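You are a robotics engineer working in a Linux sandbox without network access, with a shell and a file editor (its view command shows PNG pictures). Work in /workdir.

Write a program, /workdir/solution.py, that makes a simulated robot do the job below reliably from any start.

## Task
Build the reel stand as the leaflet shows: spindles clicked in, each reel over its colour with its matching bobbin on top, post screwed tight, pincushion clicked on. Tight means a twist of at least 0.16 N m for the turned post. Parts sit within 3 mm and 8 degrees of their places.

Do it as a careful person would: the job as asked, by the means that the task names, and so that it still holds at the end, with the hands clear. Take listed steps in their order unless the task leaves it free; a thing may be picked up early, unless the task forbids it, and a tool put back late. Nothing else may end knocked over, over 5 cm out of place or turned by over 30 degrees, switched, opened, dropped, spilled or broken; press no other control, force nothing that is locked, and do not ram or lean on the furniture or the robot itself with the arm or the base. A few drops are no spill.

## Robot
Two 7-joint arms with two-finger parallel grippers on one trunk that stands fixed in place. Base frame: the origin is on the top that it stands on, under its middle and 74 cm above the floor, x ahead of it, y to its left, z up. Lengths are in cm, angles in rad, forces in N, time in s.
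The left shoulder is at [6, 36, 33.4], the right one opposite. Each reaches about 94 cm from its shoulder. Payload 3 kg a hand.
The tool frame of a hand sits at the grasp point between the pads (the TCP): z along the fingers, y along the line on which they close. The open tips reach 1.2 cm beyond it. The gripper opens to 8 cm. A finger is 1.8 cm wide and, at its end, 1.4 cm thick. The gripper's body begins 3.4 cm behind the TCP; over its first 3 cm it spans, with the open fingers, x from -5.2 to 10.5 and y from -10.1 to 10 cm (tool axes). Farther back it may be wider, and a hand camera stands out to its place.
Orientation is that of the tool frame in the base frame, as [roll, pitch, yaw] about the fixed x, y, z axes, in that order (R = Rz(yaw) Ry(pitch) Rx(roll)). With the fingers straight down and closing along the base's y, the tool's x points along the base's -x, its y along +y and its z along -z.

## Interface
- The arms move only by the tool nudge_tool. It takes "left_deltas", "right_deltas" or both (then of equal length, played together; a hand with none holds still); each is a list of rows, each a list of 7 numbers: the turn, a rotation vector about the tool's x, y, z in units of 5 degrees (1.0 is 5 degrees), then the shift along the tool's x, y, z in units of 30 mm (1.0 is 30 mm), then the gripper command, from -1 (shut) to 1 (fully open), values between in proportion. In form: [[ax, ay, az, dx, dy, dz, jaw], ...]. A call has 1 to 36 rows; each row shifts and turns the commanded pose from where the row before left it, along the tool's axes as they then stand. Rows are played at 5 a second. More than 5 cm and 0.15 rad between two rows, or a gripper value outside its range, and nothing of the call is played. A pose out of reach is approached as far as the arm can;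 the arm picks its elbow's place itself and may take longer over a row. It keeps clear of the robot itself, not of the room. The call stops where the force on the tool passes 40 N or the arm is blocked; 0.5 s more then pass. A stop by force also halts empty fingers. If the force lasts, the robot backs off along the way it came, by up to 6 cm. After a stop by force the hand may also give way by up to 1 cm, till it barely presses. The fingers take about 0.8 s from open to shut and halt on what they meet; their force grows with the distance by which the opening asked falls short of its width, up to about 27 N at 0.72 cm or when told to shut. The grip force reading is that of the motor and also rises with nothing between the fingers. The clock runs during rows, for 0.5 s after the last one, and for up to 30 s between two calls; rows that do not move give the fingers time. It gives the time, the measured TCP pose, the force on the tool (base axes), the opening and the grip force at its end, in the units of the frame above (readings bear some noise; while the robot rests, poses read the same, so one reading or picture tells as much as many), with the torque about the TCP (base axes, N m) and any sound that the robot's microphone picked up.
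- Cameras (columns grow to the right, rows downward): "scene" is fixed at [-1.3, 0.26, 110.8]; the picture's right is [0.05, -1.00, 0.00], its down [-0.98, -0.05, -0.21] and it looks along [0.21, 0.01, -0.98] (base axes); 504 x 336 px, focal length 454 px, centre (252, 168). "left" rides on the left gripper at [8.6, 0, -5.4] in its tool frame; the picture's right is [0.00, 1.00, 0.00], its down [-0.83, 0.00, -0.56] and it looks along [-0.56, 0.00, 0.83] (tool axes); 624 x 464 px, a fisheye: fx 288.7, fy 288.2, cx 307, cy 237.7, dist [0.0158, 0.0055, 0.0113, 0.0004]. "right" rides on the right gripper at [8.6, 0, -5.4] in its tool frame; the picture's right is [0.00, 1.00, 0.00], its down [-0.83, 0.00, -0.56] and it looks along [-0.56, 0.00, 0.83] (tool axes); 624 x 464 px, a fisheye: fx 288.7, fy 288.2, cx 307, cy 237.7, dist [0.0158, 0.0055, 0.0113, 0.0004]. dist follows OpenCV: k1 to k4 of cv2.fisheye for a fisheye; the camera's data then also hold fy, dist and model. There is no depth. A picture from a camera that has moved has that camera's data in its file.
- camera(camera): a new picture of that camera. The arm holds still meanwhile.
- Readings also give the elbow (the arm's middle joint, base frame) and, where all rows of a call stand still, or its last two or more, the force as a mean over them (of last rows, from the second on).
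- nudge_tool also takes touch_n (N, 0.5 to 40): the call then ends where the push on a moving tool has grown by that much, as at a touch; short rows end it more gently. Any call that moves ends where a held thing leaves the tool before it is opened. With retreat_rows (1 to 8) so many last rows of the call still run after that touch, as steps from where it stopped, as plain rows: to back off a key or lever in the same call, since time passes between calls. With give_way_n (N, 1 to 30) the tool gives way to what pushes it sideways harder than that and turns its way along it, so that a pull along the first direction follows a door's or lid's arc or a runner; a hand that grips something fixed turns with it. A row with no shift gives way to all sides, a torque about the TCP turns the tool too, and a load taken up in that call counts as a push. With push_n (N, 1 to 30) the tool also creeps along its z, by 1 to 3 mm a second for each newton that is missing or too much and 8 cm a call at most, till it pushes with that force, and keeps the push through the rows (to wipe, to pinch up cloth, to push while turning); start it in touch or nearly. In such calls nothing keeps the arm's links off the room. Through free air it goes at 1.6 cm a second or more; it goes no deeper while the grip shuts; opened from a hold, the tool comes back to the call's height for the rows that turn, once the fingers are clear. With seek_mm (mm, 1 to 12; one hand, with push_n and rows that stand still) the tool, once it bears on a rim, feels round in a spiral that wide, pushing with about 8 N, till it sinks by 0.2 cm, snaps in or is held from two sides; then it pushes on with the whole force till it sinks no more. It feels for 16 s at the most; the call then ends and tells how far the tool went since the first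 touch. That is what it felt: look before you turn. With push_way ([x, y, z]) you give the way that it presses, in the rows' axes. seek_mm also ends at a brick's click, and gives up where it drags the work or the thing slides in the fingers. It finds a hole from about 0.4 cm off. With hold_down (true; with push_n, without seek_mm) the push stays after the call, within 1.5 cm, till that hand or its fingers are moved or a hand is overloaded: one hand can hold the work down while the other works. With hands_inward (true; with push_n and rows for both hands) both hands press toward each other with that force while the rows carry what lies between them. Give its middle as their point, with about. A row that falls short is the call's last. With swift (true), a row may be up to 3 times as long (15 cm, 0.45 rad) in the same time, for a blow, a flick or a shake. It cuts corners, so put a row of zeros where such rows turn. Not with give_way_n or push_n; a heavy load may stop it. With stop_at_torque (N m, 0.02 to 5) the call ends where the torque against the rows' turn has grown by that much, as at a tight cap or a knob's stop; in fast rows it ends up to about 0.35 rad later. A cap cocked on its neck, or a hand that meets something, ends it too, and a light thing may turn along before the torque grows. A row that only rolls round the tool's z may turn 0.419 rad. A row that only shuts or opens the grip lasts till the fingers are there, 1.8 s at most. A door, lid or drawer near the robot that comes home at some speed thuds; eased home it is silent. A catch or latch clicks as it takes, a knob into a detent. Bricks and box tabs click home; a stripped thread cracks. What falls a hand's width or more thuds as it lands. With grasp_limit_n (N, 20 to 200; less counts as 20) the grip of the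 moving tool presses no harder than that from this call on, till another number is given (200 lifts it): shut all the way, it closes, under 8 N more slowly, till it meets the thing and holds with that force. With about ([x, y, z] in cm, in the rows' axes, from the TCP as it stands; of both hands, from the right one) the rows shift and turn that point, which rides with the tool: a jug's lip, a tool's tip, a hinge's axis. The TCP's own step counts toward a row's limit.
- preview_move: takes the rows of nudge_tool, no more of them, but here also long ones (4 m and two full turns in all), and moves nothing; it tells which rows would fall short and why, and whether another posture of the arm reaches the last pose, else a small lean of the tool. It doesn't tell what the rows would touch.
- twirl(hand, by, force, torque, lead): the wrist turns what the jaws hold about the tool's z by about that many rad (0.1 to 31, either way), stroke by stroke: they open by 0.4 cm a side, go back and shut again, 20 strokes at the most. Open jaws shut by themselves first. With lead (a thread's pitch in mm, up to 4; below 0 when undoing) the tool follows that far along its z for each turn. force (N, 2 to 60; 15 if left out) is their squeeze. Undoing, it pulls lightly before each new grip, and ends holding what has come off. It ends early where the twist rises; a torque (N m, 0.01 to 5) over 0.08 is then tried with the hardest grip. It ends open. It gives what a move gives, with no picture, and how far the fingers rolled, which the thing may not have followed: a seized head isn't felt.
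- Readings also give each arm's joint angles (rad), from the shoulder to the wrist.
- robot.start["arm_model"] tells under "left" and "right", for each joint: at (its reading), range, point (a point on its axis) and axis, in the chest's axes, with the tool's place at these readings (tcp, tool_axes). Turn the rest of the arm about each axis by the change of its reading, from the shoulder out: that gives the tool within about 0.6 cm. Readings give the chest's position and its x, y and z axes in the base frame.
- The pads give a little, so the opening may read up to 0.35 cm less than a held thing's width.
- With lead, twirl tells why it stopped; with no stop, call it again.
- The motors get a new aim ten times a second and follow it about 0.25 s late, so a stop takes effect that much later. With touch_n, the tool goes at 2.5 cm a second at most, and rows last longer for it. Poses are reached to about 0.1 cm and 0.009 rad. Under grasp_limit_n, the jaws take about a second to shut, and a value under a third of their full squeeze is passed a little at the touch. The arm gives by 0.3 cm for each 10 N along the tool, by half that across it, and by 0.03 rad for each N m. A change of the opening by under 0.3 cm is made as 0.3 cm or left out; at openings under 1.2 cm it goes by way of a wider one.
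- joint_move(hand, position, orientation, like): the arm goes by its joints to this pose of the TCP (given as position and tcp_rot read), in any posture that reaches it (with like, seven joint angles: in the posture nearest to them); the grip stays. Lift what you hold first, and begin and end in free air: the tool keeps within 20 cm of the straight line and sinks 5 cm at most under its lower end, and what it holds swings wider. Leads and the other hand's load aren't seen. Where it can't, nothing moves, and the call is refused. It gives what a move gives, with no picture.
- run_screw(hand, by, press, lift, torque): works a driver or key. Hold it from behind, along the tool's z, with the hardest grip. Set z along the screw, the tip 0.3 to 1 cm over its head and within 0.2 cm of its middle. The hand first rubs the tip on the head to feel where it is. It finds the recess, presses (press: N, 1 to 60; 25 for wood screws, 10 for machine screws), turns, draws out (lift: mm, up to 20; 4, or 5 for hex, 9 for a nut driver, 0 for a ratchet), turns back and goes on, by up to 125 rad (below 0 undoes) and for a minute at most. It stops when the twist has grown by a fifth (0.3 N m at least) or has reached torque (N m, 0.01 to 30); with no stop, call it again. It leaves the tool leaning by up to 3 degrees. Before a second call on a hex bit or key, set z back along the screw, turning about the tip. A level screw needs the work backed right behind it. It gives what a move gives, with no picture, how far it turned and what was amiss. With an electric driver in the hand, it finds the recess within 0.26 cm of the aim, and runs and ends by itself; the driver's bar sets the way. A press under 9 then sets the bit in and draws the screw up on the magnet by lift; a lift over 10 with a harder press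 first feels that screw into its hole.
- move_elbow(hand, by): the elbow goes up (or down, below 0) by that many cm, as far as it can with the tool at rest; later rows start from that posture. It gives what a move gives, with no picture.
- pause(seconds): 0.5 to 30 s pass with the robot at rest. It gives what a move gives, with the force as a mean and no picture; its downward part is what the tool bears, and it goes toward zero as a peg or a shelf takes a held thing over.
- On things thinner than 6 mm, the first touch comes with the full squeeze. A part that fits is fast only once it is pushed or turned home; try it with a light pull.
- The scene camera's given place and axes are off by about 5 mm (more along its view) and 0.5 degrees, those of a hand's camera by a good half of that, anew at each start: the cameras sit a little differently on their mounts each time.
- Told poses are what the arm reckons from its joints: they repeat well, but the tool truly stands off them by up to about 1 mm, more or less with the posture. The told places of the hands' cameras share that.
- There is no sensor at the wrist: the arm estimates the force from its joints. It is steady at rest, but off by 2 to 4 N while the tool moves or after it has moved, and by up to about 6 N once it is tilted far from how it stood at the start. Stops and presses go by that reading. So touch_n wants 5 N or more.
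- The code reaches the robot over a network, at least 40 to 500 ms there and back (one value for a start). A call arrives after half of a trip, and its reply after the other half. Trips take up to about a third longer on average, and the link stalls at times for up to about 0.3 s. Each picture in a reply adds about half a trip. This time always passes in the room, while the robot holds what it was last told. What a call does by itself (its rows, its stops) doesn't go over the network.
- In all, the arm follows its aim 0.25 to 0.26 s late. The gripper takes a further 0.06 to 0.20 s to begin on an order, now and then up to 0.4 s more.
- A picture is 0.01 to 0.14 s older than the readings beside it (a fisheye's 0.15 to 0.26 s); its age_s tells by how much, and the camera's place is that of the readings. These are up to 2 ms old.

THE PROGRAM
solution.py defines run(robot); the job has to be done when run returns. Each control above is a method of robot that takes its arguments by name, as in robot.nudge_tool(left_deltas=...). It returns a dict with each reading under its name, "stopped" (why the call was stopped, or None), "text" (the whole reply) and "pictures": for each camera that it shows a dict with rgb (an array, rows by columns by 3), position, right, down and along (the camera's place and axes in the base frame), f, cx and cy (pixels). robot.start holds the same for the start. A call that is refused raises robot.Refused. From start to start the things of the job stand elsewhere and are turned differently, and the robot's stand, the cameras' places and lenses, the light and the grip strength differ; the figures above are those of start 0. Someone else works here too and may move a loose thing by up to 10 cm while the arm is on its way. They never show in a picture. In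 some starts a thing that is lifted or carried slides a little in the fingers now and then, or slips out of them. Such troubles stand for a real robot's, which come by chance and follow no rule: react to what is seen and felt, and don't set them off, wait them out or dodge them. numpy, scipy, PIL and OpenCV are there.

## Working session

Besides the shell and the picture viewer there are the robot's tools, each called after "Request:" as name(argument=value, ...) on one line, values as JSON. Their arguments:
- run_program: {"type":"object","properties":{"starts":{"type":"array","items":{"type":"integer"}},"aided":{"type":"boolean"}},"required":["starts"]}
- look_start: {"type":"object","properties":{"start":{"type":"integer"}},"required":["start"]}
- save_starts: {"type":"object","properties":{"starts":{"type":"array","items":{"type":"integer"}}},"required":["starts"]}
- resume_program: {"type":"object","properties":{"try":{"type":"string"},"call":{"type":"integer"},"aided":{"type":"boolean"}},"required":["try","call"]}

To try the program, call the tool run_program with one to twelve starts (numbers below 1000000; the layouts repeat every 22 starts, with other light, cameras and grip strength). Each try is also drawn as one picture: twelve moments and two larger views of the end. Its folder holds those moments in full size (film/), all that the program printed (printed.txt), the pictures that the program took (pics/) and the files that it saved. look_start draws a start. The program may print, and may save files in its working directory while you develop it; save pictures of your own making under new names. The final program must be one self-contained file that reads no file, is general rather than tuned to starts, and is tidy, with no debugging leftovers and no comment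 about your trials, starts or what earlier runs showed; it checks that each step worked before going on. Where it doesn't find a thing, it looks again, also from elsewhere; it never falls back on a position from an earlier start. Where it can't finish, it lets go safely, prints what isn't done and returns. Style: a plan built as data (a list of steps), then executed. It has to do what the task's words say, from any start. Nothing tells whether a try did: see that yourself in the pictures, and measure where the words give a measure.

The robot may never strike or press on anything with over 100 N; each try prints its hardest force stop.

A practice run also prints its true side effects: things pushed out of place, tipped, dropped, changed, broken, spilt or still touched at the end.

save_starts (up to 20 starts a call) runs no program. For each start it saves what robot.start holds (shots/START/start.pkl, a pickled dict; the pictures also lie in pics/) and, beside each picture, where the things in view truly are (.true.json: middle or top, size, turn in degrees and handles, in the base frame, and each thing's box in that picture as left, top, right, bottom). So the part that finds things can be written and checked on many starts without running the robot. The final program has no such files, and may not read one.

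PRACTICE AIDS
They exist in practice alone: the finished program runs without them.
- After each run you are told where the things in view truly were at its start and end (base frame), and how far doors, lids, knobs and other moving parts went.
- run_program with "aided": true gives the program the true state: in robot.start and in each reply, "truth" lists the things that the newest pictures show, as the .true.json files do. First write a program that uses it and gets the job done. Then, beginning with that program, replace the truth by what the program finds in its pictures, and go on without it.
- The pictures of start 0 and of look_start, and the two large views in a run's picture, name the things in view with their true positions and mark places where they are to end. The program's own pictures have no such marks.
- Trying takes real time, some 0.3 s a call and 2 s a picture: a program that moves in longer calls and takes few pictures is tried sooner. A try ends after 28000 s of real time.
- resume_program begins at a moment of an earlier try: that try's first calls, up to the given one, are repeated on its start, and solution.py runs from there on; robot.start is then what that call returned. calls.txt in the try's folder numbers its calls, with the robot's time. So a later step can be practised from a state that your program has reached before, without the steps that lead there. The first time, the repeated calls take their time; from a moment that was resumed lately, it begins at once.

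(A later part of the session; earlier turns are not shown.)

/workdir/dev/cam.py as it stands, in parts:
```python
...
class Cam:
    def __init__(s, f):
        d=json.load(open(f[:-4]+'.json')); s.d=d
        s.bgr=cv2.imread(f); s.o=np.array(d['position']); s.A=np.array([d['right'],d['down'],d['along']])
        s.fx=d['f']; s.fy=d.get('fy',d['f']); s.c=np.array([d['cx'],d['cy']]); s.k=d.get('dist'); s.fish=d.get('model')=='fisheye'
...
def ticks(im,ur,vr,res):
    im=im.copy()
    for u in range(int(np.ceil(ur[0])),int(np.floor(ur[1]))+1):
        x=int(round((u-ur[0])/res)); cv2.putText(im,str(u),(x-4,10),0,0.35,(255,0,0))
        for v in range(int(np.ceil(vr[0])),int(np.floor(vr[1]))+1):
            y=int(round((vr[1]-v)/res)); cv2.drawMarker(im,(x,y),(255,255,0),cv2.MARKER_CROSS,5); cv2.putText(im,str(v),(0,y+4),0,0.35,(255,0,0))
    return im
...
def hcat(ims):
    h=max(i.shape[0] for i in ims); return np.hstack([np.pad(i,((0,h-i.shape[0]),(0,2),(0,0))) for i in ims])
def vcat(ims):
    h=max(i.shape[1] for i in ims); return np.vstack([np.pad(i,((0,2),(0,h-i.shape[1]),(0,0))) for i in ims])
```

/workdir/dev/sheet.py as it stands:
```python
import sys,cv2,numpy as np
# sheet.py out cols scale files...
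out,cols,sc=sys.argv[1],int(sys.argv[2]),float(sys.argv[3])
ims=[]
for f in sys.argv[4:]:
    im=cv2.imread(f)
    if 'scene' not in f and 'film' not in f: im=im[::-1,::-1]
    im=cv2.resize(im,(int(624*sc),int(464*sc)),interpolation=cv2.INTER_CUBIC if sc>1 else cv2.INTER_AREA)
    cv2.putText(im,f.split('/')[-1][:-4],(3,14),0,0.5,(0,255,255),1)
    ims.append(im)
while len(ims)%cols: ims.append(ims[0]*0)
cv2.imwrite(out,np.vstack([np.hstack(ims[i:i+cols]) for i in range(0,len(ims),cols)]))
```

Request:
run_program(starts=[4,9,14,6,19,20,15,1], aided=true)

```text
start 4: the program ran to its end; ended at 61 s after 46 calls; force stops 0; side effects: none; picture: runs/008_start4/film.png
truly, at the start (base frame, cm): stepped base middle [33.9, 0.1, 2.4], turned -97.0 degrees; red reel middle [33.7, 25.6, 2.3], turned 159.0 degrees; red bobbin middle [16.8, -30.8, 0.6], turned 165.0 degrees; yellow reel middle [12.3, 5.1, 2.3], turned 167.0 degrees; yellow bobbin middle [30.1, -34.9, 0.6], turned -164.0 degrees; green reel middle [29.0, 37.4, 2.3], turned 180.0 degrees; green bobbin middle [16.2, -17.1, 0.6], turned 178.0 degrees; blue reel middle [30.5, 31.5, 2.3], turned -171.0 degrees; blue bobbin middle [28.5, -26.5, 0.6], turned -169.0 degrees; purple reel middle [20.7, 11.1, 2.3], turned -173.0 degrees; purple bobbin middle [25.7, -18.0, 0.6], turned -159.0 degrees; pink reel middle [16.2, 26.2, 2.3], turned -157.0 degrees; pink bobbin middle [21.5, -23.5, 0.6], turned -153.0 degrees; spindle middle [35.9, -24.7, 5.4], turned -172.0 degrees; spindle middle [36.4, -28.8, 5.4], turned -172.0 degrees; spindle middle [37.0, -33.0, 5.4], turned -172.0 degrees
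truly, at the end (base frame, cm): stepped base middle [33.9, 0.1, 2.4], turned -97.0 degrees; red reel middle [33.7, 25.6, 2.3], turned 159.0 degrees; red bobbin middle [16.8, -30.8, 0.6], turned 165.0 degrees; yellow reel middle [12.3, 5.1, 2.3], turned 167.0 degrees; yellow bobbin middle [30.1, -34.9, 0.6], turned -164.0 degrees; green reel middle [29.0, 37.4, 2.3], turned 180.0 degrees; green bobbin middle [16.2, -17.1, 0.6], turned 178.0 degrees; blue reel middle [30.5, 31.5, 2.3], turned -171.0 degrees; blue bobbin middle [28.5, -26.5, 0.6], turned -169.0 degrees; purple reel middle [20.7, 11.1, 2.3], turned -173.0 degrees; purple bobbin middle [25.7, -18.0, 0.6], turned -159.0 degrees; pink reel middle [16.2, 26.2, 2.3], turned -157.0 degrees; pink bobbin middle [21.5, -23.5, 0.6], turned -153.0 degrees; spindle middle [35.9, -24.7, 5.4], turned -172.0 degrees; spindle middle [36.4, -28.8, 5.4], turned -172.0 degrees; spindle middle [37.0, -33.0, 5.4], turned -172.0 degrees

start 9: the program ran to its end; ended at 59 s after 46 calls; force stops 0; side effects: none; picture: runs/008_start9/film.png
truly, at the start (base frame, cm): stepped base middle [33.4, -0.2, 2.4], turned -87.0 degrees; red reel middle [32.4, 24.6, 2.3], turned 177.0 degrees; red bobbin middle [30.4, -36.6, 0.6], turned 179.0 degrees; yellow reel middle [27.3, 19.0, 2.3], turned 173.0 degrees; yellow bobbin middle [20.1, -17.8, 0.6], turned -174.0 degrees; green reel middle [22.1, 36.3, 2.3], turned -159.0 degrees; green bobbin middle [18.2, -13.4, 0.6], turned -167.0 degrees; blue reel middle [31.3, 31.7, 2.3], turned -172.0 degrees; blue bobbin middle [18.8, -26.0, 0.6], turned -174.0 degrees; purple reel middle [34.2, 18.2, 2.3], turned 163.0 degrees; purple bobbin middle [24.8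, -20.3, 0.6], turned -178.0 degrees; pink reel middle [15.5, 21.7, 2.3], turned 148.0 degrees; pink bobbin middle [39.8, -17.2, 0.6], turned 178.0 degrees; spindle middle [38.1, -22.6, 5.4], turned 161.0 degrees; spindle middle [36.7, -26.6, 5.4], turned 161.0 degrees; spindle middle [35.4, -30.6, 5.4], turned 161.0 degrees
truly, at the end (base frame, cm): stepped base middle [33.4, -0.2, 2.4], turned -87.0 degrees; red reel middle [32.4, 24.6, 2.3], turned 177.0 degrees; red bobbin middle [30.4, -36.6, 0.6], turned 179.0 degrees; yellow reel middle [27.3, 19.0, 2.3], turned 173.0 degrees; yellow bobbin middle [20.1, -17.8, 0.6], turned -174.0 degrees; green reel middle [22.1, 36.3, 2.3], turned -159.0 degrees; green bobbin middle [18.2, -13.4, 0.6], turned -167.0 degrees; blue reel middle [31.3, 31.7, 2.3], turned -172.0 degrees; blue bobbin middle [18.8, -26.0, 0.6], turned -174.0 degrees; purple reel middle [34.2, 18.2, 2.3], turned 163.0 degrees; purple bobbin middle [24.8, -20.3, 0.6], turned -178.0 degrees; pink reel middle [15.5, 21.7, 2.3], turned 148.0 degrees; pink bobbin middle [39.8, -17.2, 0.6], turned 178.0 degrees; spindle middle [38.1, -22.6, 5.4], turned 161.0 degrees; spindle middle [36.7, -26.6, 5.4], turned 161.0 degrees; spindle middle [35.4, -30.6, 5.4], turned 161.0 degrees

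start 14: the program ran to its end; ended at 75 s after 46 calls; force stops 0; side effects: none; picture: runs/008_start14/film.png
truly, at the start (base frame, cm): stepped base middle [29.8, 0.8, 2.4], turned -92.0 degrees; red reel middle [38.7, 20.6, 2.3], turned -151.0 degrees; red bobbin middle [30.2, -36.1, 0.6], turned -154.0 degrees; yellow reel middle [18.7, 21.4, 2.3], turned 150.0 degrees; yellow bobbin middle [20.0, -21.3, 0.6], turned -148.0 degrees; green reel middle [19.4, 35.3, 2.3], turned -147.0 degrees; green bobbin middle [20.9, -16.6, 0.6], turned 160.0 degrees; blue reel middle [33.5, 28.4, 2.3], turned 166.0 degrees; blue bobbin middle [40.4, -15.5, 0.6], turned 147.0 degrees; purple reel middle [26.8, 19.0, 2.3], turned 175.0 degrees; purple bobbin middle [28.3, -25.6, 0.6], turned 176.0 degrees; pink reel middle [27.0, 26.7, 2.3], turned -155.0 degrees; pink bobbin middle [33.1, -16.1, 0.6], turned -170.0 degrees; spindle middle [36.7, -22.2, 5.4], turned 169.0 degrees; spindle middle [35.9, -26.4, 5.4], turned 169.0 degrees; spindle middle [35.1, -30.5, 5.4], turned 169.0 degrees
truly, at the end (base frame, cm): stepped base middle [29.8, 0.8, 2.4], turned -92.0 degrees; red reel middle [38.7, 20.6, 2.3], turned -151.0 degrees; red bobbin middle [30.2, -36.1, 0.6], turned -154.0 degrees; yellow reel middle [18.7, 21.4, 2.3], turned 150.0 degrees; yellow bobbin middle [20.0, -21.3, 0.6], turned -148.0 degrees; green reel middle [19.4, 35.3, 2.3], turned -147.0 degrees; green bobbin middle [20.9, -16.6, 0.6], turned 160.0 degrees; blue reel middle [33.5, 28.4, 2.3], turned 166.0 degrees; blue bobbin middle [40.4, -15.5, 0.6], turned 147.0 degrees; purple reel middle [26.8, 19.0, 2.3], turned 175.0 degrees; purple bobbin middle [28.3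, -25.6, 0.6], turned 176.0 degrees; pink reel middle [27.0, 26.7, 2.3], turned -155.0 degrees; pink bobbin middle [33.1, -16.1, 0.6], turned -170.0 degrees; spindle middle [36.7, -22.2, 5.4], turned 169.0 degrees; spindle middle [35.9, -26.4, 5.4], turned 169.0 degrees; spindle middle [35.1, -30.5, 5.4], turned 169.0 degrees

start 6: the program ran to its end; ended at 59 s after 46 calls; force stops 0; side effects: none; picture: runs/008_start6/film.png
truly, at the start (base frame, cm): stepped base middle [22.2, -0.6, 2.4], turned -64.0 degrees; red reel middle [32.6, 25.7, 2.3], turned 173.0 degrees; red bobbin middle [14.2, -28.1, 0.6], turned -157.0 degrees; yellow reel middle [12.3, 18.9, 2.3], turned 154.0 degrees; yellow bobbin middle [26.7, -34.7, 0.6], turned 165.0 degrees; green reel middle [21.9, 35.4, 2.3], turned 157.0 degrees; green bobbin middle [15.1, -19.8, 0.6], turned 149.0 degrees; blue reel middle [32.2, 35.5, 2.3], turned 149.0 degrees; blue bobbin middle [25.4, -27.5, 0.6], turned 147.0 degrees; purple reel middle [22.0, 20.0, 2.3], turned 157.0 degrees; purple bobbin middle [20.2, -29.8, 0.6], turned 162.0 degrees; pink reel middle [24.1, 29.0, 2.3], turned 163.0 degrees; pink bobbin middle [21.8, -18.8, 0.6], turned -170.0 degrees; spindle middle [31.8, -20.0, 5.4], turned -175.0 degrees; spindle middle [32.2, -24.1, 5.4], turned -175.0 degrees; spindle middle [32.5, -28.3, 5.4], turned -175.0 degrees
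truly, at the end (base frame, cm): stepped base middle [22.2, -0.6, 2.4], turned -64.0 degrees; red reel middle [32.6, 25.7, 2.3], turned 173.0 degrees; red bobbin middle [14.2, -28.1, 0.6], turned -157.0 degrees; yellow reel middle [12.3, 18.9, 2.3], turned 154.0 degrees; yellow bobbin middle [26.7, -34.7, 0.6], turned 165.0 degrees; green reel middle [21.9, 35.4, 2.3], turned 157.0 degrees; green bobbin middle [15.1, -19.8, 0.6], turned 149.0 degrees; blue reel middle [32.2, 35.5, 2.3], turned 149.0 degrees; blue bobbin middle [25.4, -27.5, 0.6], turned 147.0 degrees; purple reel middle [22.0, 20.0, 2.3], turned 157.0 degrees; purple bobbin middle [20.2, -29.8, 0.6], turned 162.0 degrees; pink reel middle [24.1, 29.0, 2.3], turned 163.0 degrees; pink bobbin middle [21.8, -18.8, 0.6], turned -170.0 degrees; spindle middle [31.8, -20.0, 5.4], turned -175.0 degrees; spindle middle [32.2, -24.1, 5.4], turned -175.0 degrees; spindle middle [32.5, -28.3, 5.4], turned -175.0 degrees

start 19: the program ran to its end; ended at 60 s after 46 calls; force stops 0; side effects: none; picture: runs/008_start19/film.png
truly, at the start (base frame, cm): stepped base middle [25.1, 0.5, 2.4], turned -97.0 degrees; red reel middle [31.6, 23.9, 2.3], turned 177.0 degrees; red bobbin middle [18.8, -34.8, 0.6], turned 158.0 degrees; yellow reel middle [20.0, 19.2, 2.3], turned -154.0 degrees; yellow bobbin middle [35.6, -34.8, 0.6], turned -159.0 degrees; green reel middle [20.2, 29.2, 2.3], turned 150.0 degrees; green bobbin middle [23.9, -18.6, 0.6], turned -146.0 degrees; blue reel middle [33.4, 29.8, 2.3], turned 150.0 degrees; blue bobbin middle [33.8, -22.7, 0.6], turned -175.0 degrees; purple reel middle [41.9, 7.9, 2.3], turned 166.0 degrees; purple bobbin middle [35.5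, -26.9, 0.6], turned -175.0 degrees; pink reel middle [25.5, 24.4, 2.3], turned -178.0 degrees; pink bobbin middle [27.1, -23.7, 0.6], turned -174.0 degrees; spindle middle [43.3, -22.4, 5.4], turned -178.0 degrees; spindle middle [43.5, -26.6, 5.4], turned -178.0 degrees; spindle middle [43.7, -30.8, 5.4], turned -178.0 degrees
truly, at the end (base frame, cm): stepped base middle [25.1, 0.5, 2.4], turned -97.0 degrees; red reel middle [31.6, 23.9, 2.3], turned 177.0 degrees; red bobbin middle [18.8, -34.8, 0.6], turned 158.0 degrees; yellow reel middle [20.0, 19.2, 2.3], turned -154.0 degrees; yellow bobbin middle [35.6, -34.8, 0.6], turned -159.0 degrees; green reel middle [20.2, 29.2, 2.3], turned 150.0 degrees; green bobbin middle [23.9, -18.6, 0.6], turned -146.0 degrees; blue reel middle [33.4, 29.8, 2.3], turned 150.0 degrees; blue bobbin middle [33.8, -22.7, 0.6], turned -175.0 degrees; purple reel middle [41.9, 7.9, 2.3], turned 166.0 degrees; purple bobbin middle [35.5, -26.9, 0.6], turned -175.0 degrees; pink reel middle [25.5, 24.4, 2.3], turned -178.0 degrees; pink bobbin middle [27.1, -23.7, 0.6], turned -174.0 degrees; spindle middle [43.3, -22.4, 5.4], turned -178.0 degrees; spindle middle [43.5, -26.6, 5.4], turned -178.0 degrees; spindle middle [43.7, -30.8, 5.4], turned -178.0 degrees

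start 20: the program ran to its end; ended at 61 s after 46 calls; force stops 0; side effects: none; picture: runs/008_start20/film.png
truly, at the start (base frame, cm): stepped base middle [28.7, -1.6, 2.4], turned -109.0 degrees; red reel middle [42.9, 14.5, 2.3], turned -174.0 degrees; red bobbin middle [35.2, -22.1, 0.6], turned -143.0 degrees; yellow reel middle [16.8, 19.3, 2.3], turned -177.0 degrees; yellow bobbin middle [36.8, -33.9, 0.6], turned 145.0 degrees; green reel middle [21.6, 34.4, 2.3], turned -170.0 degrees; green bobbin middle [14.0, -14.8, 0.6], turned -169.0 degrees; blue reel middle [28.2, 32.7, 2.3], turned 162.0 degrees; blue bobbin middle [28.4, -26.5, 0.6], turned -159.0 degrees; purple reel middle [31.3, 23.2, 2.3], turned 171.0 degrees; purple bobbin middle [14.2, -24.2, 0.6], turned 163.0 degrees; pink reel middle [21.0, 27.8, 2.3], turned -163.0 degrees; pink bobbin middle [23.4, -21.1, 0.6], turned 156.0 degrees; spindle middle [44.9, -20.6, 5.4], turned -148.0 degrees; spindle middle [47.1, -24.2, 5.4], turned -148.0 degrees; spindle middle [49.3, -27.7, 5.4], turned -148.0 degrees
truly, at the end (base frame, cm): stepped base middle [28.7, -1.6, 2.4], turned -109.0 degrees; red reel middle [42.9, 14.5, 2.3], turned -174.0 degrees; red bobbin middle [35.2, -22.1, 0.6], turned -143.0 degrees; yellow reel middle [16.8, 19.3, 2.3], turned -177.0 degrees; yellow bobbin middle [36.8, -33.9, 0.6], turned 145.0 degrees; green reel middle [21.6, 34.4, 2.3], turned -170.0 degrees; green bobbin middle [14.0, -14.8, 0.6], turned -169.0 degrees; blue reel middle [28.2, 32.7, 2.3], turned 162.0 degrees; blue bobbin middle [28.4, -26.5, 0.6], turned -159.0 degrees; purple reel middle [31.3, 23.2, 2.3], turned 171.0 degrees; purple bobbin middle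 [14.2, -24.2, 0.6], turned 163.0 degrees; pink reel middle [21.0, 27.8, 2.3], turned -163.0 degrees; pink bobbin middle [23.4, -21.1, 0.6], turned 156.0 degrees; spindle middle [44.9, -20.6, 5.4], turned -148.0 degrees; spindle middle [47.1, -24.2, 5.4], turned -148.0 degrees; spindle middle [49.3, -27.7, 5.4], turned -148.0 degrees

start 15: the program ran to its end; ended at 61 s after 46 calls; force stops 0; side effects: none; picture: runs/008_start15/film.png
truly, at the start (base frame, cm): stepped base middle [30.8, -1.9, 2.4], turned -109.0 degrees; red reel middle [20.7, 17.4, 2.3], turned -166.0 degrees; red bobbin middle [19.9, -28.5, 0.6], turned 157.0 degrees; yellow reel middle [26.4, 17.0, 2.3], turned -149.0 degrees; yellow bobbin middle [18.4, -22.9, 0.6], turned -165.0 degrees; green reel middle [27.8, 34.9, 2.3], turned 174.0 degrees; green bobbin middle [22.6, -20.4, 0.6], turned 159.0 degrees; blue reel middle [33.5, 37.1, 2.3], turned 153.0 degrees; blue bobbin middle [30.6, -28.2, 0.6], turned -151.0 degrees; purple reel middle [35.1, 17.1, 2.3], turned 161.0 degrees; purple bobbin middle [14.3, -26.8, 0.6], turned -169.0 degrees; pink reel middle [17.7, 24.9, 2.3], turned -171.0 degrees; pink bobbin middle [25.4, -24.7, 0.6], turned 152.0 degrees; spindle middle [39.8, -21.3, 5.4], turned 165.0 degrees; spindle middle [38.7, -25.3, 5.4], turned 165.0 degrees; spindle middle [37.6, -29.4, 5.4], turned 165.0 degrees
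truly, at the end (base frame, cm): stepped base middle [30.8, -1.9, 2.4], turned -109.0 degrees; red reel middle [20.7, 17.4, 2.3], turned -166.0 degrees; red bobbin middle [19.9, -28.5, 0.6], turned 157.0 degrees; yellow reel middle [26.4, 17.0, 2.3], turned -149.0 degrees; yellow bobbin middle [18.4, -22.9, 0.6], turned -165.0 degrees; green reel middle [27.8, 34.9, 2.3], turned 174.0 degrees; green bobbin middle [22.6, -20.4, 0.6], turned 159.0 degrees; blue reel middle [33.5, 37.1, 2.3], turned 153.0 degrees; blue bobbin middle [30.6, -28.2, 0.6], turned -151.0 degrees; purple reel middle [35.1, 17.1, 2.3], turned 161.0 degrees; purple bobbin middle [14.3, -26.8, 0.6], turned -169.0 degrees; pink reel middle [17.7, 24.9, 2.3], turned -171.0 degrees; pink bobbin middle [25.4, -24.7, 0.6], turned 152.0 degrees; spindle middle [39.8, -21.3, 5.4], turned 165.0 degrees; spindle middle [38.7, -25.3, 5.4], turned 165.0 degrees; spindle middle [37.6, -29.4, 5.4], turned 165.0 degrees

start 1: the program ran to its end; ended at 64 s after 46 calls; force stops 0; side effects: none; picture: runs/008_start1/film.png
truly, at the start (base frame, cm): stepped base middle [22.0, -3.3, 2.4], turned -92.0 degrees; red reel middle [28.6, 24.0, 2.3], turned 164.0 degrees; yellow reel middle [12.5, 15.4, 2.3], turned -155.0 degrees; yellow bobbin middle [31.8, -35.9, 0.6], turned -148.0 degrees; green reel middle [22.4, 31.5, 2.3], turned -172.0 degrees; blue reel middle [37.0, 19.2, 2.3], turned -148.0 degrees; blue bobbin middle [32.7, -13.2, 0.6], turned -154.0 degrees; purple reel middle [35.4, 12.9, 2.3], turned -180.0 degrees; purple bobbin middle [28.1, -28.9, 0.6], turned -152.0 degrees; pink reel middle [17.8, 23.6, 2.3], turned 172.0 degrees; pink bobbin middle [37.6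, -7.6, 0.6], turned 168.0 degrees; spindle middle [33.4, -18.1, 5.4], turned -179.0 degrees; spindle middle [33.5, -22.3, 5.4], turned -179.0 degrees; spindle middle [33.6, -26.5, 5.4], turned -179.0 degrees; spindle middle [37.6, -18.0, 5.4], turned -179.0 degrees; spindle middle [37.7, -22.2, 5.4], turned -179.0 degrees
truly, at the end (base frame, cm): stepped base middle [22.0, -3.3, 2.4], turned -92.0 degrees; red reel middle [28.6, 24.0, 2.3], turned 164.0 degrees; red bobbin middle [14.8, -24.2, 0.6], turned 177.0 degrees; yellow reel middle [12.5, 15.4, 2.3], turned -155.0 degrees; yellow bobbin middle [31.8, -35.9, 0.6], turned -148.0 degrees; green reel middle [22.4, 31.5, 2.3], turned -172.0 degrees; green bobbin middle [11.1, -17.2, 0.6], turned 147.0 degrees; blue reel middle [37.0, 19.2, 2.3], turned -148.0 degrees; blue bobbin middle [32.7, -13.2, 0.6], turned -154.0 degrees; purple reel middle [35.4, 12.9, 2.3], turned -180.0 degrees; purple bobbin middle [28.1, -28.9, 0.6], turned -152.0 degrees; pink reel middle [17.8, 23.6, 2.3], turned 172.0 degrees; pink bobbin middle [37.6, -7.6, 0.6], turned 168.0 degrees; spindle middle [33.4, -18.1, 5.4], turned -179.0 degrees; spindle middle [33.5, -22.3, 5.4], turned -179.0 degrees; spindle middle [33.6, -26.5, 5.4], turned -179.0 degrees
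```

```bash
cd /workdir; mkdir -p data; for d in runs/008_*; do cp -r $d/pics data/s${d##*start}; done; ls data data/s4 | tr '\n' ' '; python3 dev/sheet.py tmp/a.jpg 3 0.8 $(ls data/s4/*left.png | sed -n '3p;5p;9p')  $(ls data/s9/*right.png | tail -3)
```

```text
data: s1 s14 s15 s19 s20 s4 s6 s9  data/s4: 000_left.json 000_left.png 000_right.json 000_right.png 000_scene.json 000_scene.png 007_left.json 007_left.png 009_left.json 009_left.png 012_left.json 012_left.png 014_left.json 014_left.png 016_left.json 016_left.png 019_left.json 019_left.png 021_left.json 021_left.png 025_left.json 025_left.png 029_right.json 029_right.png 031_right.json 031_right.png 034_right.json 034_right.png 036_right.json 036_right.png 038_right.json 038_right.png 041_right.json 041_right.png 043_right.json 043_right.png 048_right.json 048_right.png 050_right.json 050_right.png 053_right.json 053_right.png 
```

View /workdir/tmp/a.jpg

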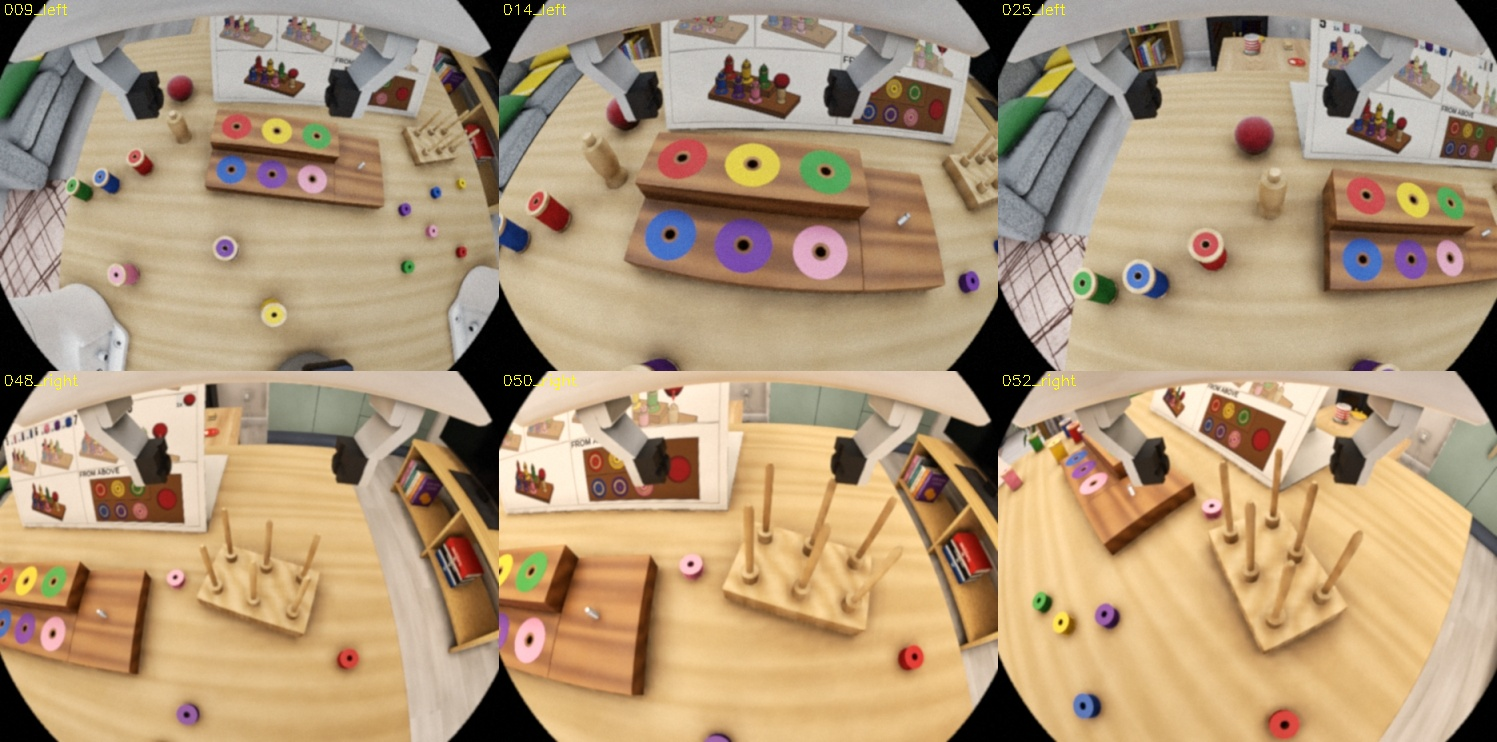

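```bash
cd /workdir; mkdir -p dev/src; cat > dev/src/10_head.py <<'EOF'
"""Builds the reel stand with two arms, guided by the hands' cameras.

Lengths are in cm, angles in rad and forces in N, in the robot's base frame unless said otherwise.
"""
from dataclasses import dataclass, field, replace

import cv2
import numpy as np
from scipy.spatial.transform import Rotation

UP = np.array([0.0, 0.0, 1.0])


class Trouble(Exception):
    """A step did not go as it should."""


def unit(v):
    v = np.asarray(v, float)
    return v / (np.linalg.norm(v, axis=-1, keepdims=True) + 1e-12)


def turn(vector):
    """The rotation matrix of a rotation vector."""
    return cv2.Rodrigues(np.asarray(vector, float))[0]


def circle(count):
    """Unit vectors evenly spread round the z axis."""
    angles = (np.arange(count) + 0.5) * 2 * np.pi / count
    return np.c_[np.cos(angles), np.sin(angles), np.zeros(count)]


@dataclass(frozen=True, eq=False)
class Pose:
    at: np.ndarray
    axes: np.ndarray = field(default_factory=lambda: np.eye(3))

    def outer(self, points):
        """Points of this frame, given in the frame round it."""
        return np.asarray(points, float) @ self.axes.T + self.at

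    def inner(self, points):
        return (np.asarray(points, float) - self.at) @ self.axes

    def __mul__(self, other):
        return Pose(self.outer(other.at), self.axes @ other.axes)

    def inverse(self):
        return Pose(-self.at @ self.axes, self.axes.T)

    def moved(self, shift, spin=(0, 0, 0)):
        return Pose(self.at + shift, turn(spin) @ self.axes)

    @property
    def axis(self):
        return self.axes[:, 2]


def standing(x, y, z=0.0, yaw=0.0):
    return Pose(np.array([x, y, z], float), turn(yaw * UP))


EOF
cat > dev/src/30_view.py <<'EOF'
# ---------------------------------------------------------------- pictures

TABLE_RGB = np.array([195.0, 170.0, 120.0])


class View:
    """One picture of a hand's fisheye camera, with the place that it was taken from."""

    def __init__(self, picture, tool, opening):
        self.told = Pose(np.array(picture["position"], float),
                         np.array([picture["right"], picture["down"], picture["along"]], float).T)
        self.eye = self.told
        self.focal = np.array([picture["f"], picture.get("fy", picture["f"])])
        self.centre = np.array([picture["cx"], picture["cy"]])
        self.lens = np.r_[np.asarray(picture["dist"])[::-1], 1.0]
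        self.tool, self.opening = tool, opening
        self.raw = cv2.GaussianBlur(picture["rgb"].astype(np.float32), (0, 0), 0.7)
        self.rgb = self.raw

    def correct(self, mount):
        """Allows for how the camera truly sits: a shift and a turn in its own axes."""
        self.eye = self.told * Pose(mount[:3], turn(mount[3:]))

    def project(self, points):
        q = self.eye.inner(points)
        across = np.hypot(q[..., 0], q[..., 1]) + 1e-9
        angle = np.arctan2(across, q[..., 2])
        bent = angle * np.polyval(self.lens, angle ** 2)
        return q[..., :2] * (bent / across)[..., None] * self.focal + self.centre

    def rays(self, pixels):
        flat = (np.asarray(pixels, float) - self.centre) / self.focal
        angles = np.linspace(0, 1.7, 800)
        angle = np.interp(np.linalg.norm(flat, axis=-1), angles * np.polyval(self.lens, angles ** 2), angles)
        return np.concatenate([unit(flat) * np.sin(angle)[..., None], np.cos(angle)[..., None]], -1) @ self.eye.axes.T

    def sample(self, pixels, image=None):
        image = self.rgb if image is None else image
        flat = np.asarray(pixels, np.float32).reshape(-1, 2)
        padded = np.r_[flat, np.zeros((-len(flat) % 256 + 256, 2), np.float32)].reshape(-1, 256, 2)
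        values = cv2.remap(image, padded, None, cv2.INTER_LINEAR).reshape(-1, *image.shape[2:])
        return values[:len(flat)].reshape(np.shape(pixels)[:-1] + image.shape[2:])

    def shows(self, points):
        """Which points lie in the picture, with no part of the own hand in front of them."""
        pixels = self.project(points)
        height, width = self.raw.shape[:2]
        inside = np.all((pixels > 4) & (pixels < [width - 5, height - 5]), axis=-1)
        inside &= np.linalg.norm(pixels - self.centre, axis=-1) < 0.49 * width
        eye, ends = self.tool.inner(self.eye.at), self.tool.inner(points)
        for low, high in [HAND_BODY] + finger_boxes(self.opening):
            inside &= ~crosses_box(eye, ends, low - 0.1, high + 0.1)
        return inside

    def edges(self, points, tangents, reach):
        """Looks up to `reach` pixels across a model's edges for the picture's.

        Gives the pixels found, the directions looked along, and the edges' strengths.
        """
        pixels = self.project(points)
        along = unit(self.project(points + 0.01 * tangents) - pixels)
        normals = np.c_[along[:, 1], -along[:, 0]]
        steps = np.arange(-reach - 1, reach + 1.01, 0.5)
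        lines = pixels[:, None] + steps[:, None] * normals[:, None]
        strips = sum(self.sample(lines + k * along[:, None]) for k in (-1, 0, 1)) / 3
        slope = np.linalg.norm(strips[:, 2:] - strips[:, :-2], axis=-1)
        inner, before, after = slope[:, 1:-1], slope[:, :-2], slope[:, 2:]
        peaks = np.where((inner >= before) & (inner >= after), inner, 0)
        best = np.arange(len(pixels)), np.argmax(peaks * np.exp(-(steps[2:-2] / (1.3 * reach)) ** 2), axis=1)
        bend = np.maximum(2 * inner[best] - before[best] - after[best], 1e-6)
        offsets = steps[2:-2][best[1]] + np.clip(0.25 * (after[best] - before[best]) / bend, -0.25, 0.25)
        return pixels + offsets[:, None] * normals, normals, peaks[best]


def crosses_box(start, ends, low, high):
    """Which of the sight lines from start to ends pass through a box."""
    run = ends - start
    run = np.where(np.abs(run) < 1e-9, 1e-9, run)
    first, second = (low - start) / run, (high - start) / run
    enter, leave = np.minimum(first, second).max(-1), np.maximum(first, second).min(-1)
    return (enter < leave) & (enter < 1) & (leave > 0)


def least_squares(misses, start, weights, slack, rounds=5, tolerance=0.6):
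    """Gauss-Newton steps that let outliers go; `slack` is how far each unknown is expected from zero."""
    x = np.array(start, float)
    pull = np.diag(1 / np.asarray(slack, float) ** 2)
    for _ in range(rounds):
        miss = misses(x)
        slopes = np.array([misses(x + step) - miss for step in 1e-4 * np.eye(len(x))]).T / 1e-4
        spread = max(tolerance, 1.5 * np.median(np.abs(miss)))
        trust = weights / (1 + (miss / spread) ** 2) ** 2
        x -= np.linalg.solve(slopes.T * trust @ slopes + pull, slopes.T * trust @ miss + pull @ x)
    return x


EOF
cat > dev/src/20_shapes.py <<'EOF'
HAND_BODY = np.array([-2.0, -10.3, -10.5]), np.array([2.0, 10.3, -3.35])


def finger_boxes(opening):
    """The two fingers as boxes in the tool's frame, each from the tip up."""
    boxes = []
    for inner, outer, top, bottom in ((0.0, 1.45, -0.6, 1.2), (0.75, 2.2, -1.5, -0.6), (1.5, 2.7, -3.4, -1.5)):
        near, far = opening / 2 + inner, opening / 2 + outer
        boxes.append((np.array([-0.95, near, top]), np.array([0.95, far, bottom])))
        boxes.append((np.array([-0.95, -far, top]), np.array([0.95, -near, bottom])))
    return boxes


EOF
cat > dev/off.py <<'EOF'
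"""offline helpers: load saved pictures as Views"""
import glob,json,os,sys,time
import numpy as np, cv2
sys.path.insert(0,'/workdir/dev')
np.set_printoptions(precision=3,suppress=True,linewidth=200)
for _f in sorted(glob.glob('/workdir/dev/src/*.py')): exec(compile(open(_f).read(),_f,'exec'))
from cam import hcat,vcat,ticks
CAM=Pose(np.array([8.6,0,-5.4]),np.array([[0,1,0],[-0.8268,0,-0.5625],[-0.5625,0,0.8268]]).T)
def load(f,opening=8.0):
    d=json.load(open(f[:-4]+'.json')); d['rgb']=cv2.imread(f)[:,:,::-1].copy()
    told=Pose(np.array(d['position']),np.array([d['right'],d['down'],d['along']]).T)
    v=View(d,told*CAM.inverse(),opening); v.file=f; return v
def views(s,side): return [load(f) for f in sorted(glob.glob(f'/workdir/data/s{s}/*{side}.png'))[1:]]
def truth(s):
    T={}
    for c in ['scene','left','right']:
        for t in json.load(open(f'/workdir/shots/{s%22}/pics/000_{c}.true.json'))['things']: T[(t['name'],tuple(t['centre']))]=t
    return list(T.values())
def true_base(s):
    b=[t for t in truth(s) if t['name']=='stepped base'][0]; return standing(*b['centre'][:2],0,np.radians(b['yaw']))
def draw(v,sets,k=2,crop=None,pad=25):
    im=cv2.resize(np.clip(v.rgb,0,255).astype(np.uint8)[:,:,::-1],None,fx=k,fy=k,interpolation=cv2.INTER_CUBIC); al=[]
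    for P,c in sets:
        uv=v.project(P) if np.shape(P)[-1]==3 else P; al.append(uv)
        for p in uv: cv2.circle(im,tuple(np.round((p+.5)*k-.5).astype(int)),0 if k<3 else 1,c,-1 if k>=3 else 2)
    if crop:
        al=np.vstack(al); lo=np.maximum((al.min(0)-pad)*k,0).astype(int); hi=((al.max(0)+pad)*k).astype(int); im=im[lo[1]:hi[1],lo[0]:hi[0]]
    return im[::-1,::-1].copy()
def plane(v,o,u,w,ur,vr,res):
    a=np.arange(ur[0],ur[1],res); b=np.arange(vr[1],vr[0],-res)
    P=np.asarray(o,float)+a[None,:,None]*np.asarray(u,float)+b[:,None,None]*np.asarray(w,float)
    return np.clip(v.sample(v.project(P)),0,255).astype(np.uint8)[:,:,::-1].copy()
STARTS=[4,9,14,6,19,20,15,1]
EOF
cat > tmp/m.py <<'EOF'
exec(open('dev/off.py').read())
C=circle(40); TT=np.cross(UP,C)
def model(g):
    return np.vstack([np.array([-4.45+g[0]*(i%3-1),g[1]*(1 if i<3 else -1),2.2+g[2]*(i<3)])+C*g[3] for i in range(6)])
g0=np.array([6.05,3,2.5,2.2]); T=np.tile(TT,(6,1))
for s in STARTS:
  for side in ('left','right'):
    V=views(s,side)[:7]; B=true_base(s); x=np.zeros(16)
    def st(x):
        for v in V: v.correct(x[:6])
        b=B.moved(x[6:9],x[9:12]); return b,b.outer(model(g0+x[12:]))
    for reach in (9,5,3,2):
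        b,P=st(x); M=[]
        for v in V:
            ok=v.shows(P); M.append((v,ok,*v.edges(P[ok],T[ok]@b.axes.T,reach)))
        def mis(x):
            b,P=st(x); return np.concatenate([((v.project(P[ok])-f)*n).sum(1) for v,ok,f,n,w in M])
        x=least_squares(mis,x,np.concatenate([np.minimum(m[4]/10,1) for m in M]),[1]*3+[.05]*3+[3,3,.1,.01,.01,.1]+[.3]*4)
    b,P=st(x); r=mis(x); per=[]
    for v,ok,f,n,w in M[1:]:
        y=least_squares(lambda y:((v.project(P[ok]+y)-f)*n).sum(1),np.zeros(3),np.ones(ok.sum()),[9]*3); per.append(y)
    print(s,side[0],x[:3].round(2),x[3:6],x[6:9].round(2),x[9:12],g0+x[12:],np.median(abs(r)).round(2),np.abs(per).max(0))
EOF
time python3 tmp/m.py
```

```text
4 l [-0.62 -0.27  0.46] [-0.009  0.005  0.007] [-0.09 -0.13 -0.1 ] [ 0.001 -0.003 -0.004] [5.946 2.969 2.369 2.177] 0.3 [0.098 0.061 0.143]
4 r [ 0.01 -0.24  0.24] [ 0.001 -0.003 -0.001] [-0.09 -0.18  0.08] [-0.     0.002 -0.01 ] [6.019 3.002 2.428 2.207] 0.22 [0.039 0.05  0.044]
9 l [-0.33 -0.22  0.72] [-0.002  0.009  0.004] [ 0.07 -0.24  0.1 ] [ 0.001 -0.009 -0.004] [5.938 2.972 2.37  2.174] 0.2 [0.049 0.032 0.082]
9 r [ 0.01 -0.23  0.05] [ 0.007  0.    -0.004] [ 0.05 -0.24  0.09] [-0.005  0.002 -0.003] [6.026 2.999 2.452 2.211] 0.29 [0.103 0.058 0.113]
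14 l [-0.15 -0.05  0.03] [-0.004 -0.003 -0.   ] [ 0.01 -0.14  0.07] [-0.001 -0.002 -0.001] [5.976 2.995 2.379 2.192] 0.13 [0.024 0.02  0.06 ]
14 r [ 0.1  -0.22  0.32] [-0.005 -0.003  0.003] [ 0.02 -0.2   0.15] [-0.001 -0.002 -0.007] [6.015 3.01  2.393 2.204] 0.13 [0.016 0.013 0.028]
6 l [0.16 0.33 0.11] [0.001 0.012 0.003] [ 0.1  -0.12  0.09] [ 0.004 -0.     0.004] [5.953 2.976 2.375 2.181] 0.21 [0.042 0.078 0.03 ]
6 r [ 0.44 -0.15  0.  ] [-0.003 -0.005  0.002] [ 0.21 -0.21  0.02] [-0.002 -0.004  0.002] [5.982 2.995 2.376 2.192] 0.25 [0.065 0.107 0.156]
19 l [-0.    0.18 -0.24] [-0.005  0.012  0.002] [ 0.06 -0.12  0.05] [ 0.002 -0.003 -0.004] [5.954 2.976 2.38  2.181] 0.21 [0.068 0.088 0.066]
19 r [ 0.14 -0.51  0.83] [ 0.001 -0.002  0.004] [ 0.   -0.2   0.07] [-0.003 -0.001 -0.007] [5.97  2.985 2.373 2.189] 0.25 [0.053 0.064 0.122]
20 l [-0.09 -0.22 -0.07] [-0.007  0.012 -0.002] [-0.11 -0.2   0.09] [-0.    -0.001  0.002] [5.967 2.977 2.4   2.184] 0.18 [0.035 0.085 0.022]
20 r [ 0.01 -0.09  0.71] [ 0.001 -0.002  0.004] [-0.01 -0.14  0.12] [-0.001 -0.001 -0.004] [5.969 2.983 2.388 2.188] 0.19 [0.041 0.055 0.064]
15 l [-0.46  0.04 -0.56] [ 0.006  0.004 -0.004] [-0.02 -0.15  0.07] [ 0.001 -0.    -0.   ] [6.012 3.007 2.402 2.203] 0.14 [0.013 0.03  0.065]
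15 r [ 0.17 -0.27  0.47] [-0.008 -0.014  0.003] [-0.07 -0.35  0.14] [-0.011 -0.004 -0.014] [6.015 2.999 2.403 2.201] 0.24 [0.092 0.038 0.144]
1 l [-0.04 -0.05  0.08] [-0.001  0.009 -0.002] [ 0.04 -0.12  0.12] [ 0.001 -0.     0.012] [5.984 2.985 2.386 2.192] 0.28 [0.032 0.065 0.064]
1 r [ 0.07 -0.1  -0.18] [-0.006  0.001  0.001] [ 0.02 -0.17  0.11] [-0.001 -0.002  0.006] [5.969 2.984 2.368 2.186] 0.17 [0.019 0.029 0.025]
real	0m4.366s
user	0m4.363s
sys	0m0.160s
```

```bash
cd /workdir; cat > tmp/m.py <<'EOF'
exec(open('dev/off.py').read())
s=14; L=views(s,'left'); R=views(s,'right')
for v in L: v.correct(np.array([-.15,-.05,.1,-.004,-.003,0]))
for v in R: v.correct(np.array([.1,-.22,.32,-.005,-.003,.003]))
def top(v,o,z,ur,vr,res,yaw=0): 
    Q=turn(yaw*UP); return ticks(plane(v,[o[0],o[1],z],Q@[0,-1,0],Q@[1,0,0],ur,vr,res),ur,vr,res) if res<0.06 else plane(v,[o[0],o[1],z],Q@[0,-1,0],Q@[1,0,0],ur,vr,res)
sp=np.array([35.9,-26.4]); yaw=np.radians(-11)
a=[top(R[8],sp,2.2,(-8,8),(-4,8),0.035,yaw),top(R[9],sp,2.2,(-8,8),(-4,8),0.035,yaw),top(L[3],true_base(s).outer([9.5,0.17,0])+[0,-.17,0],2.4,(-6,6),(-7,7),0.04,np.radians(-2))]
b=[top(L[1],[0,0],0,(-25,35),(35,70),0.1),top(R[1],[0,0],0,(-25,35),(35,70),0.1)]
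cv2.imwrite('tmp/a.jpg',vcat([hcat(a),hcat(b)]))
EOF
python3 tmp/m.py
```

```text
(no output)
```

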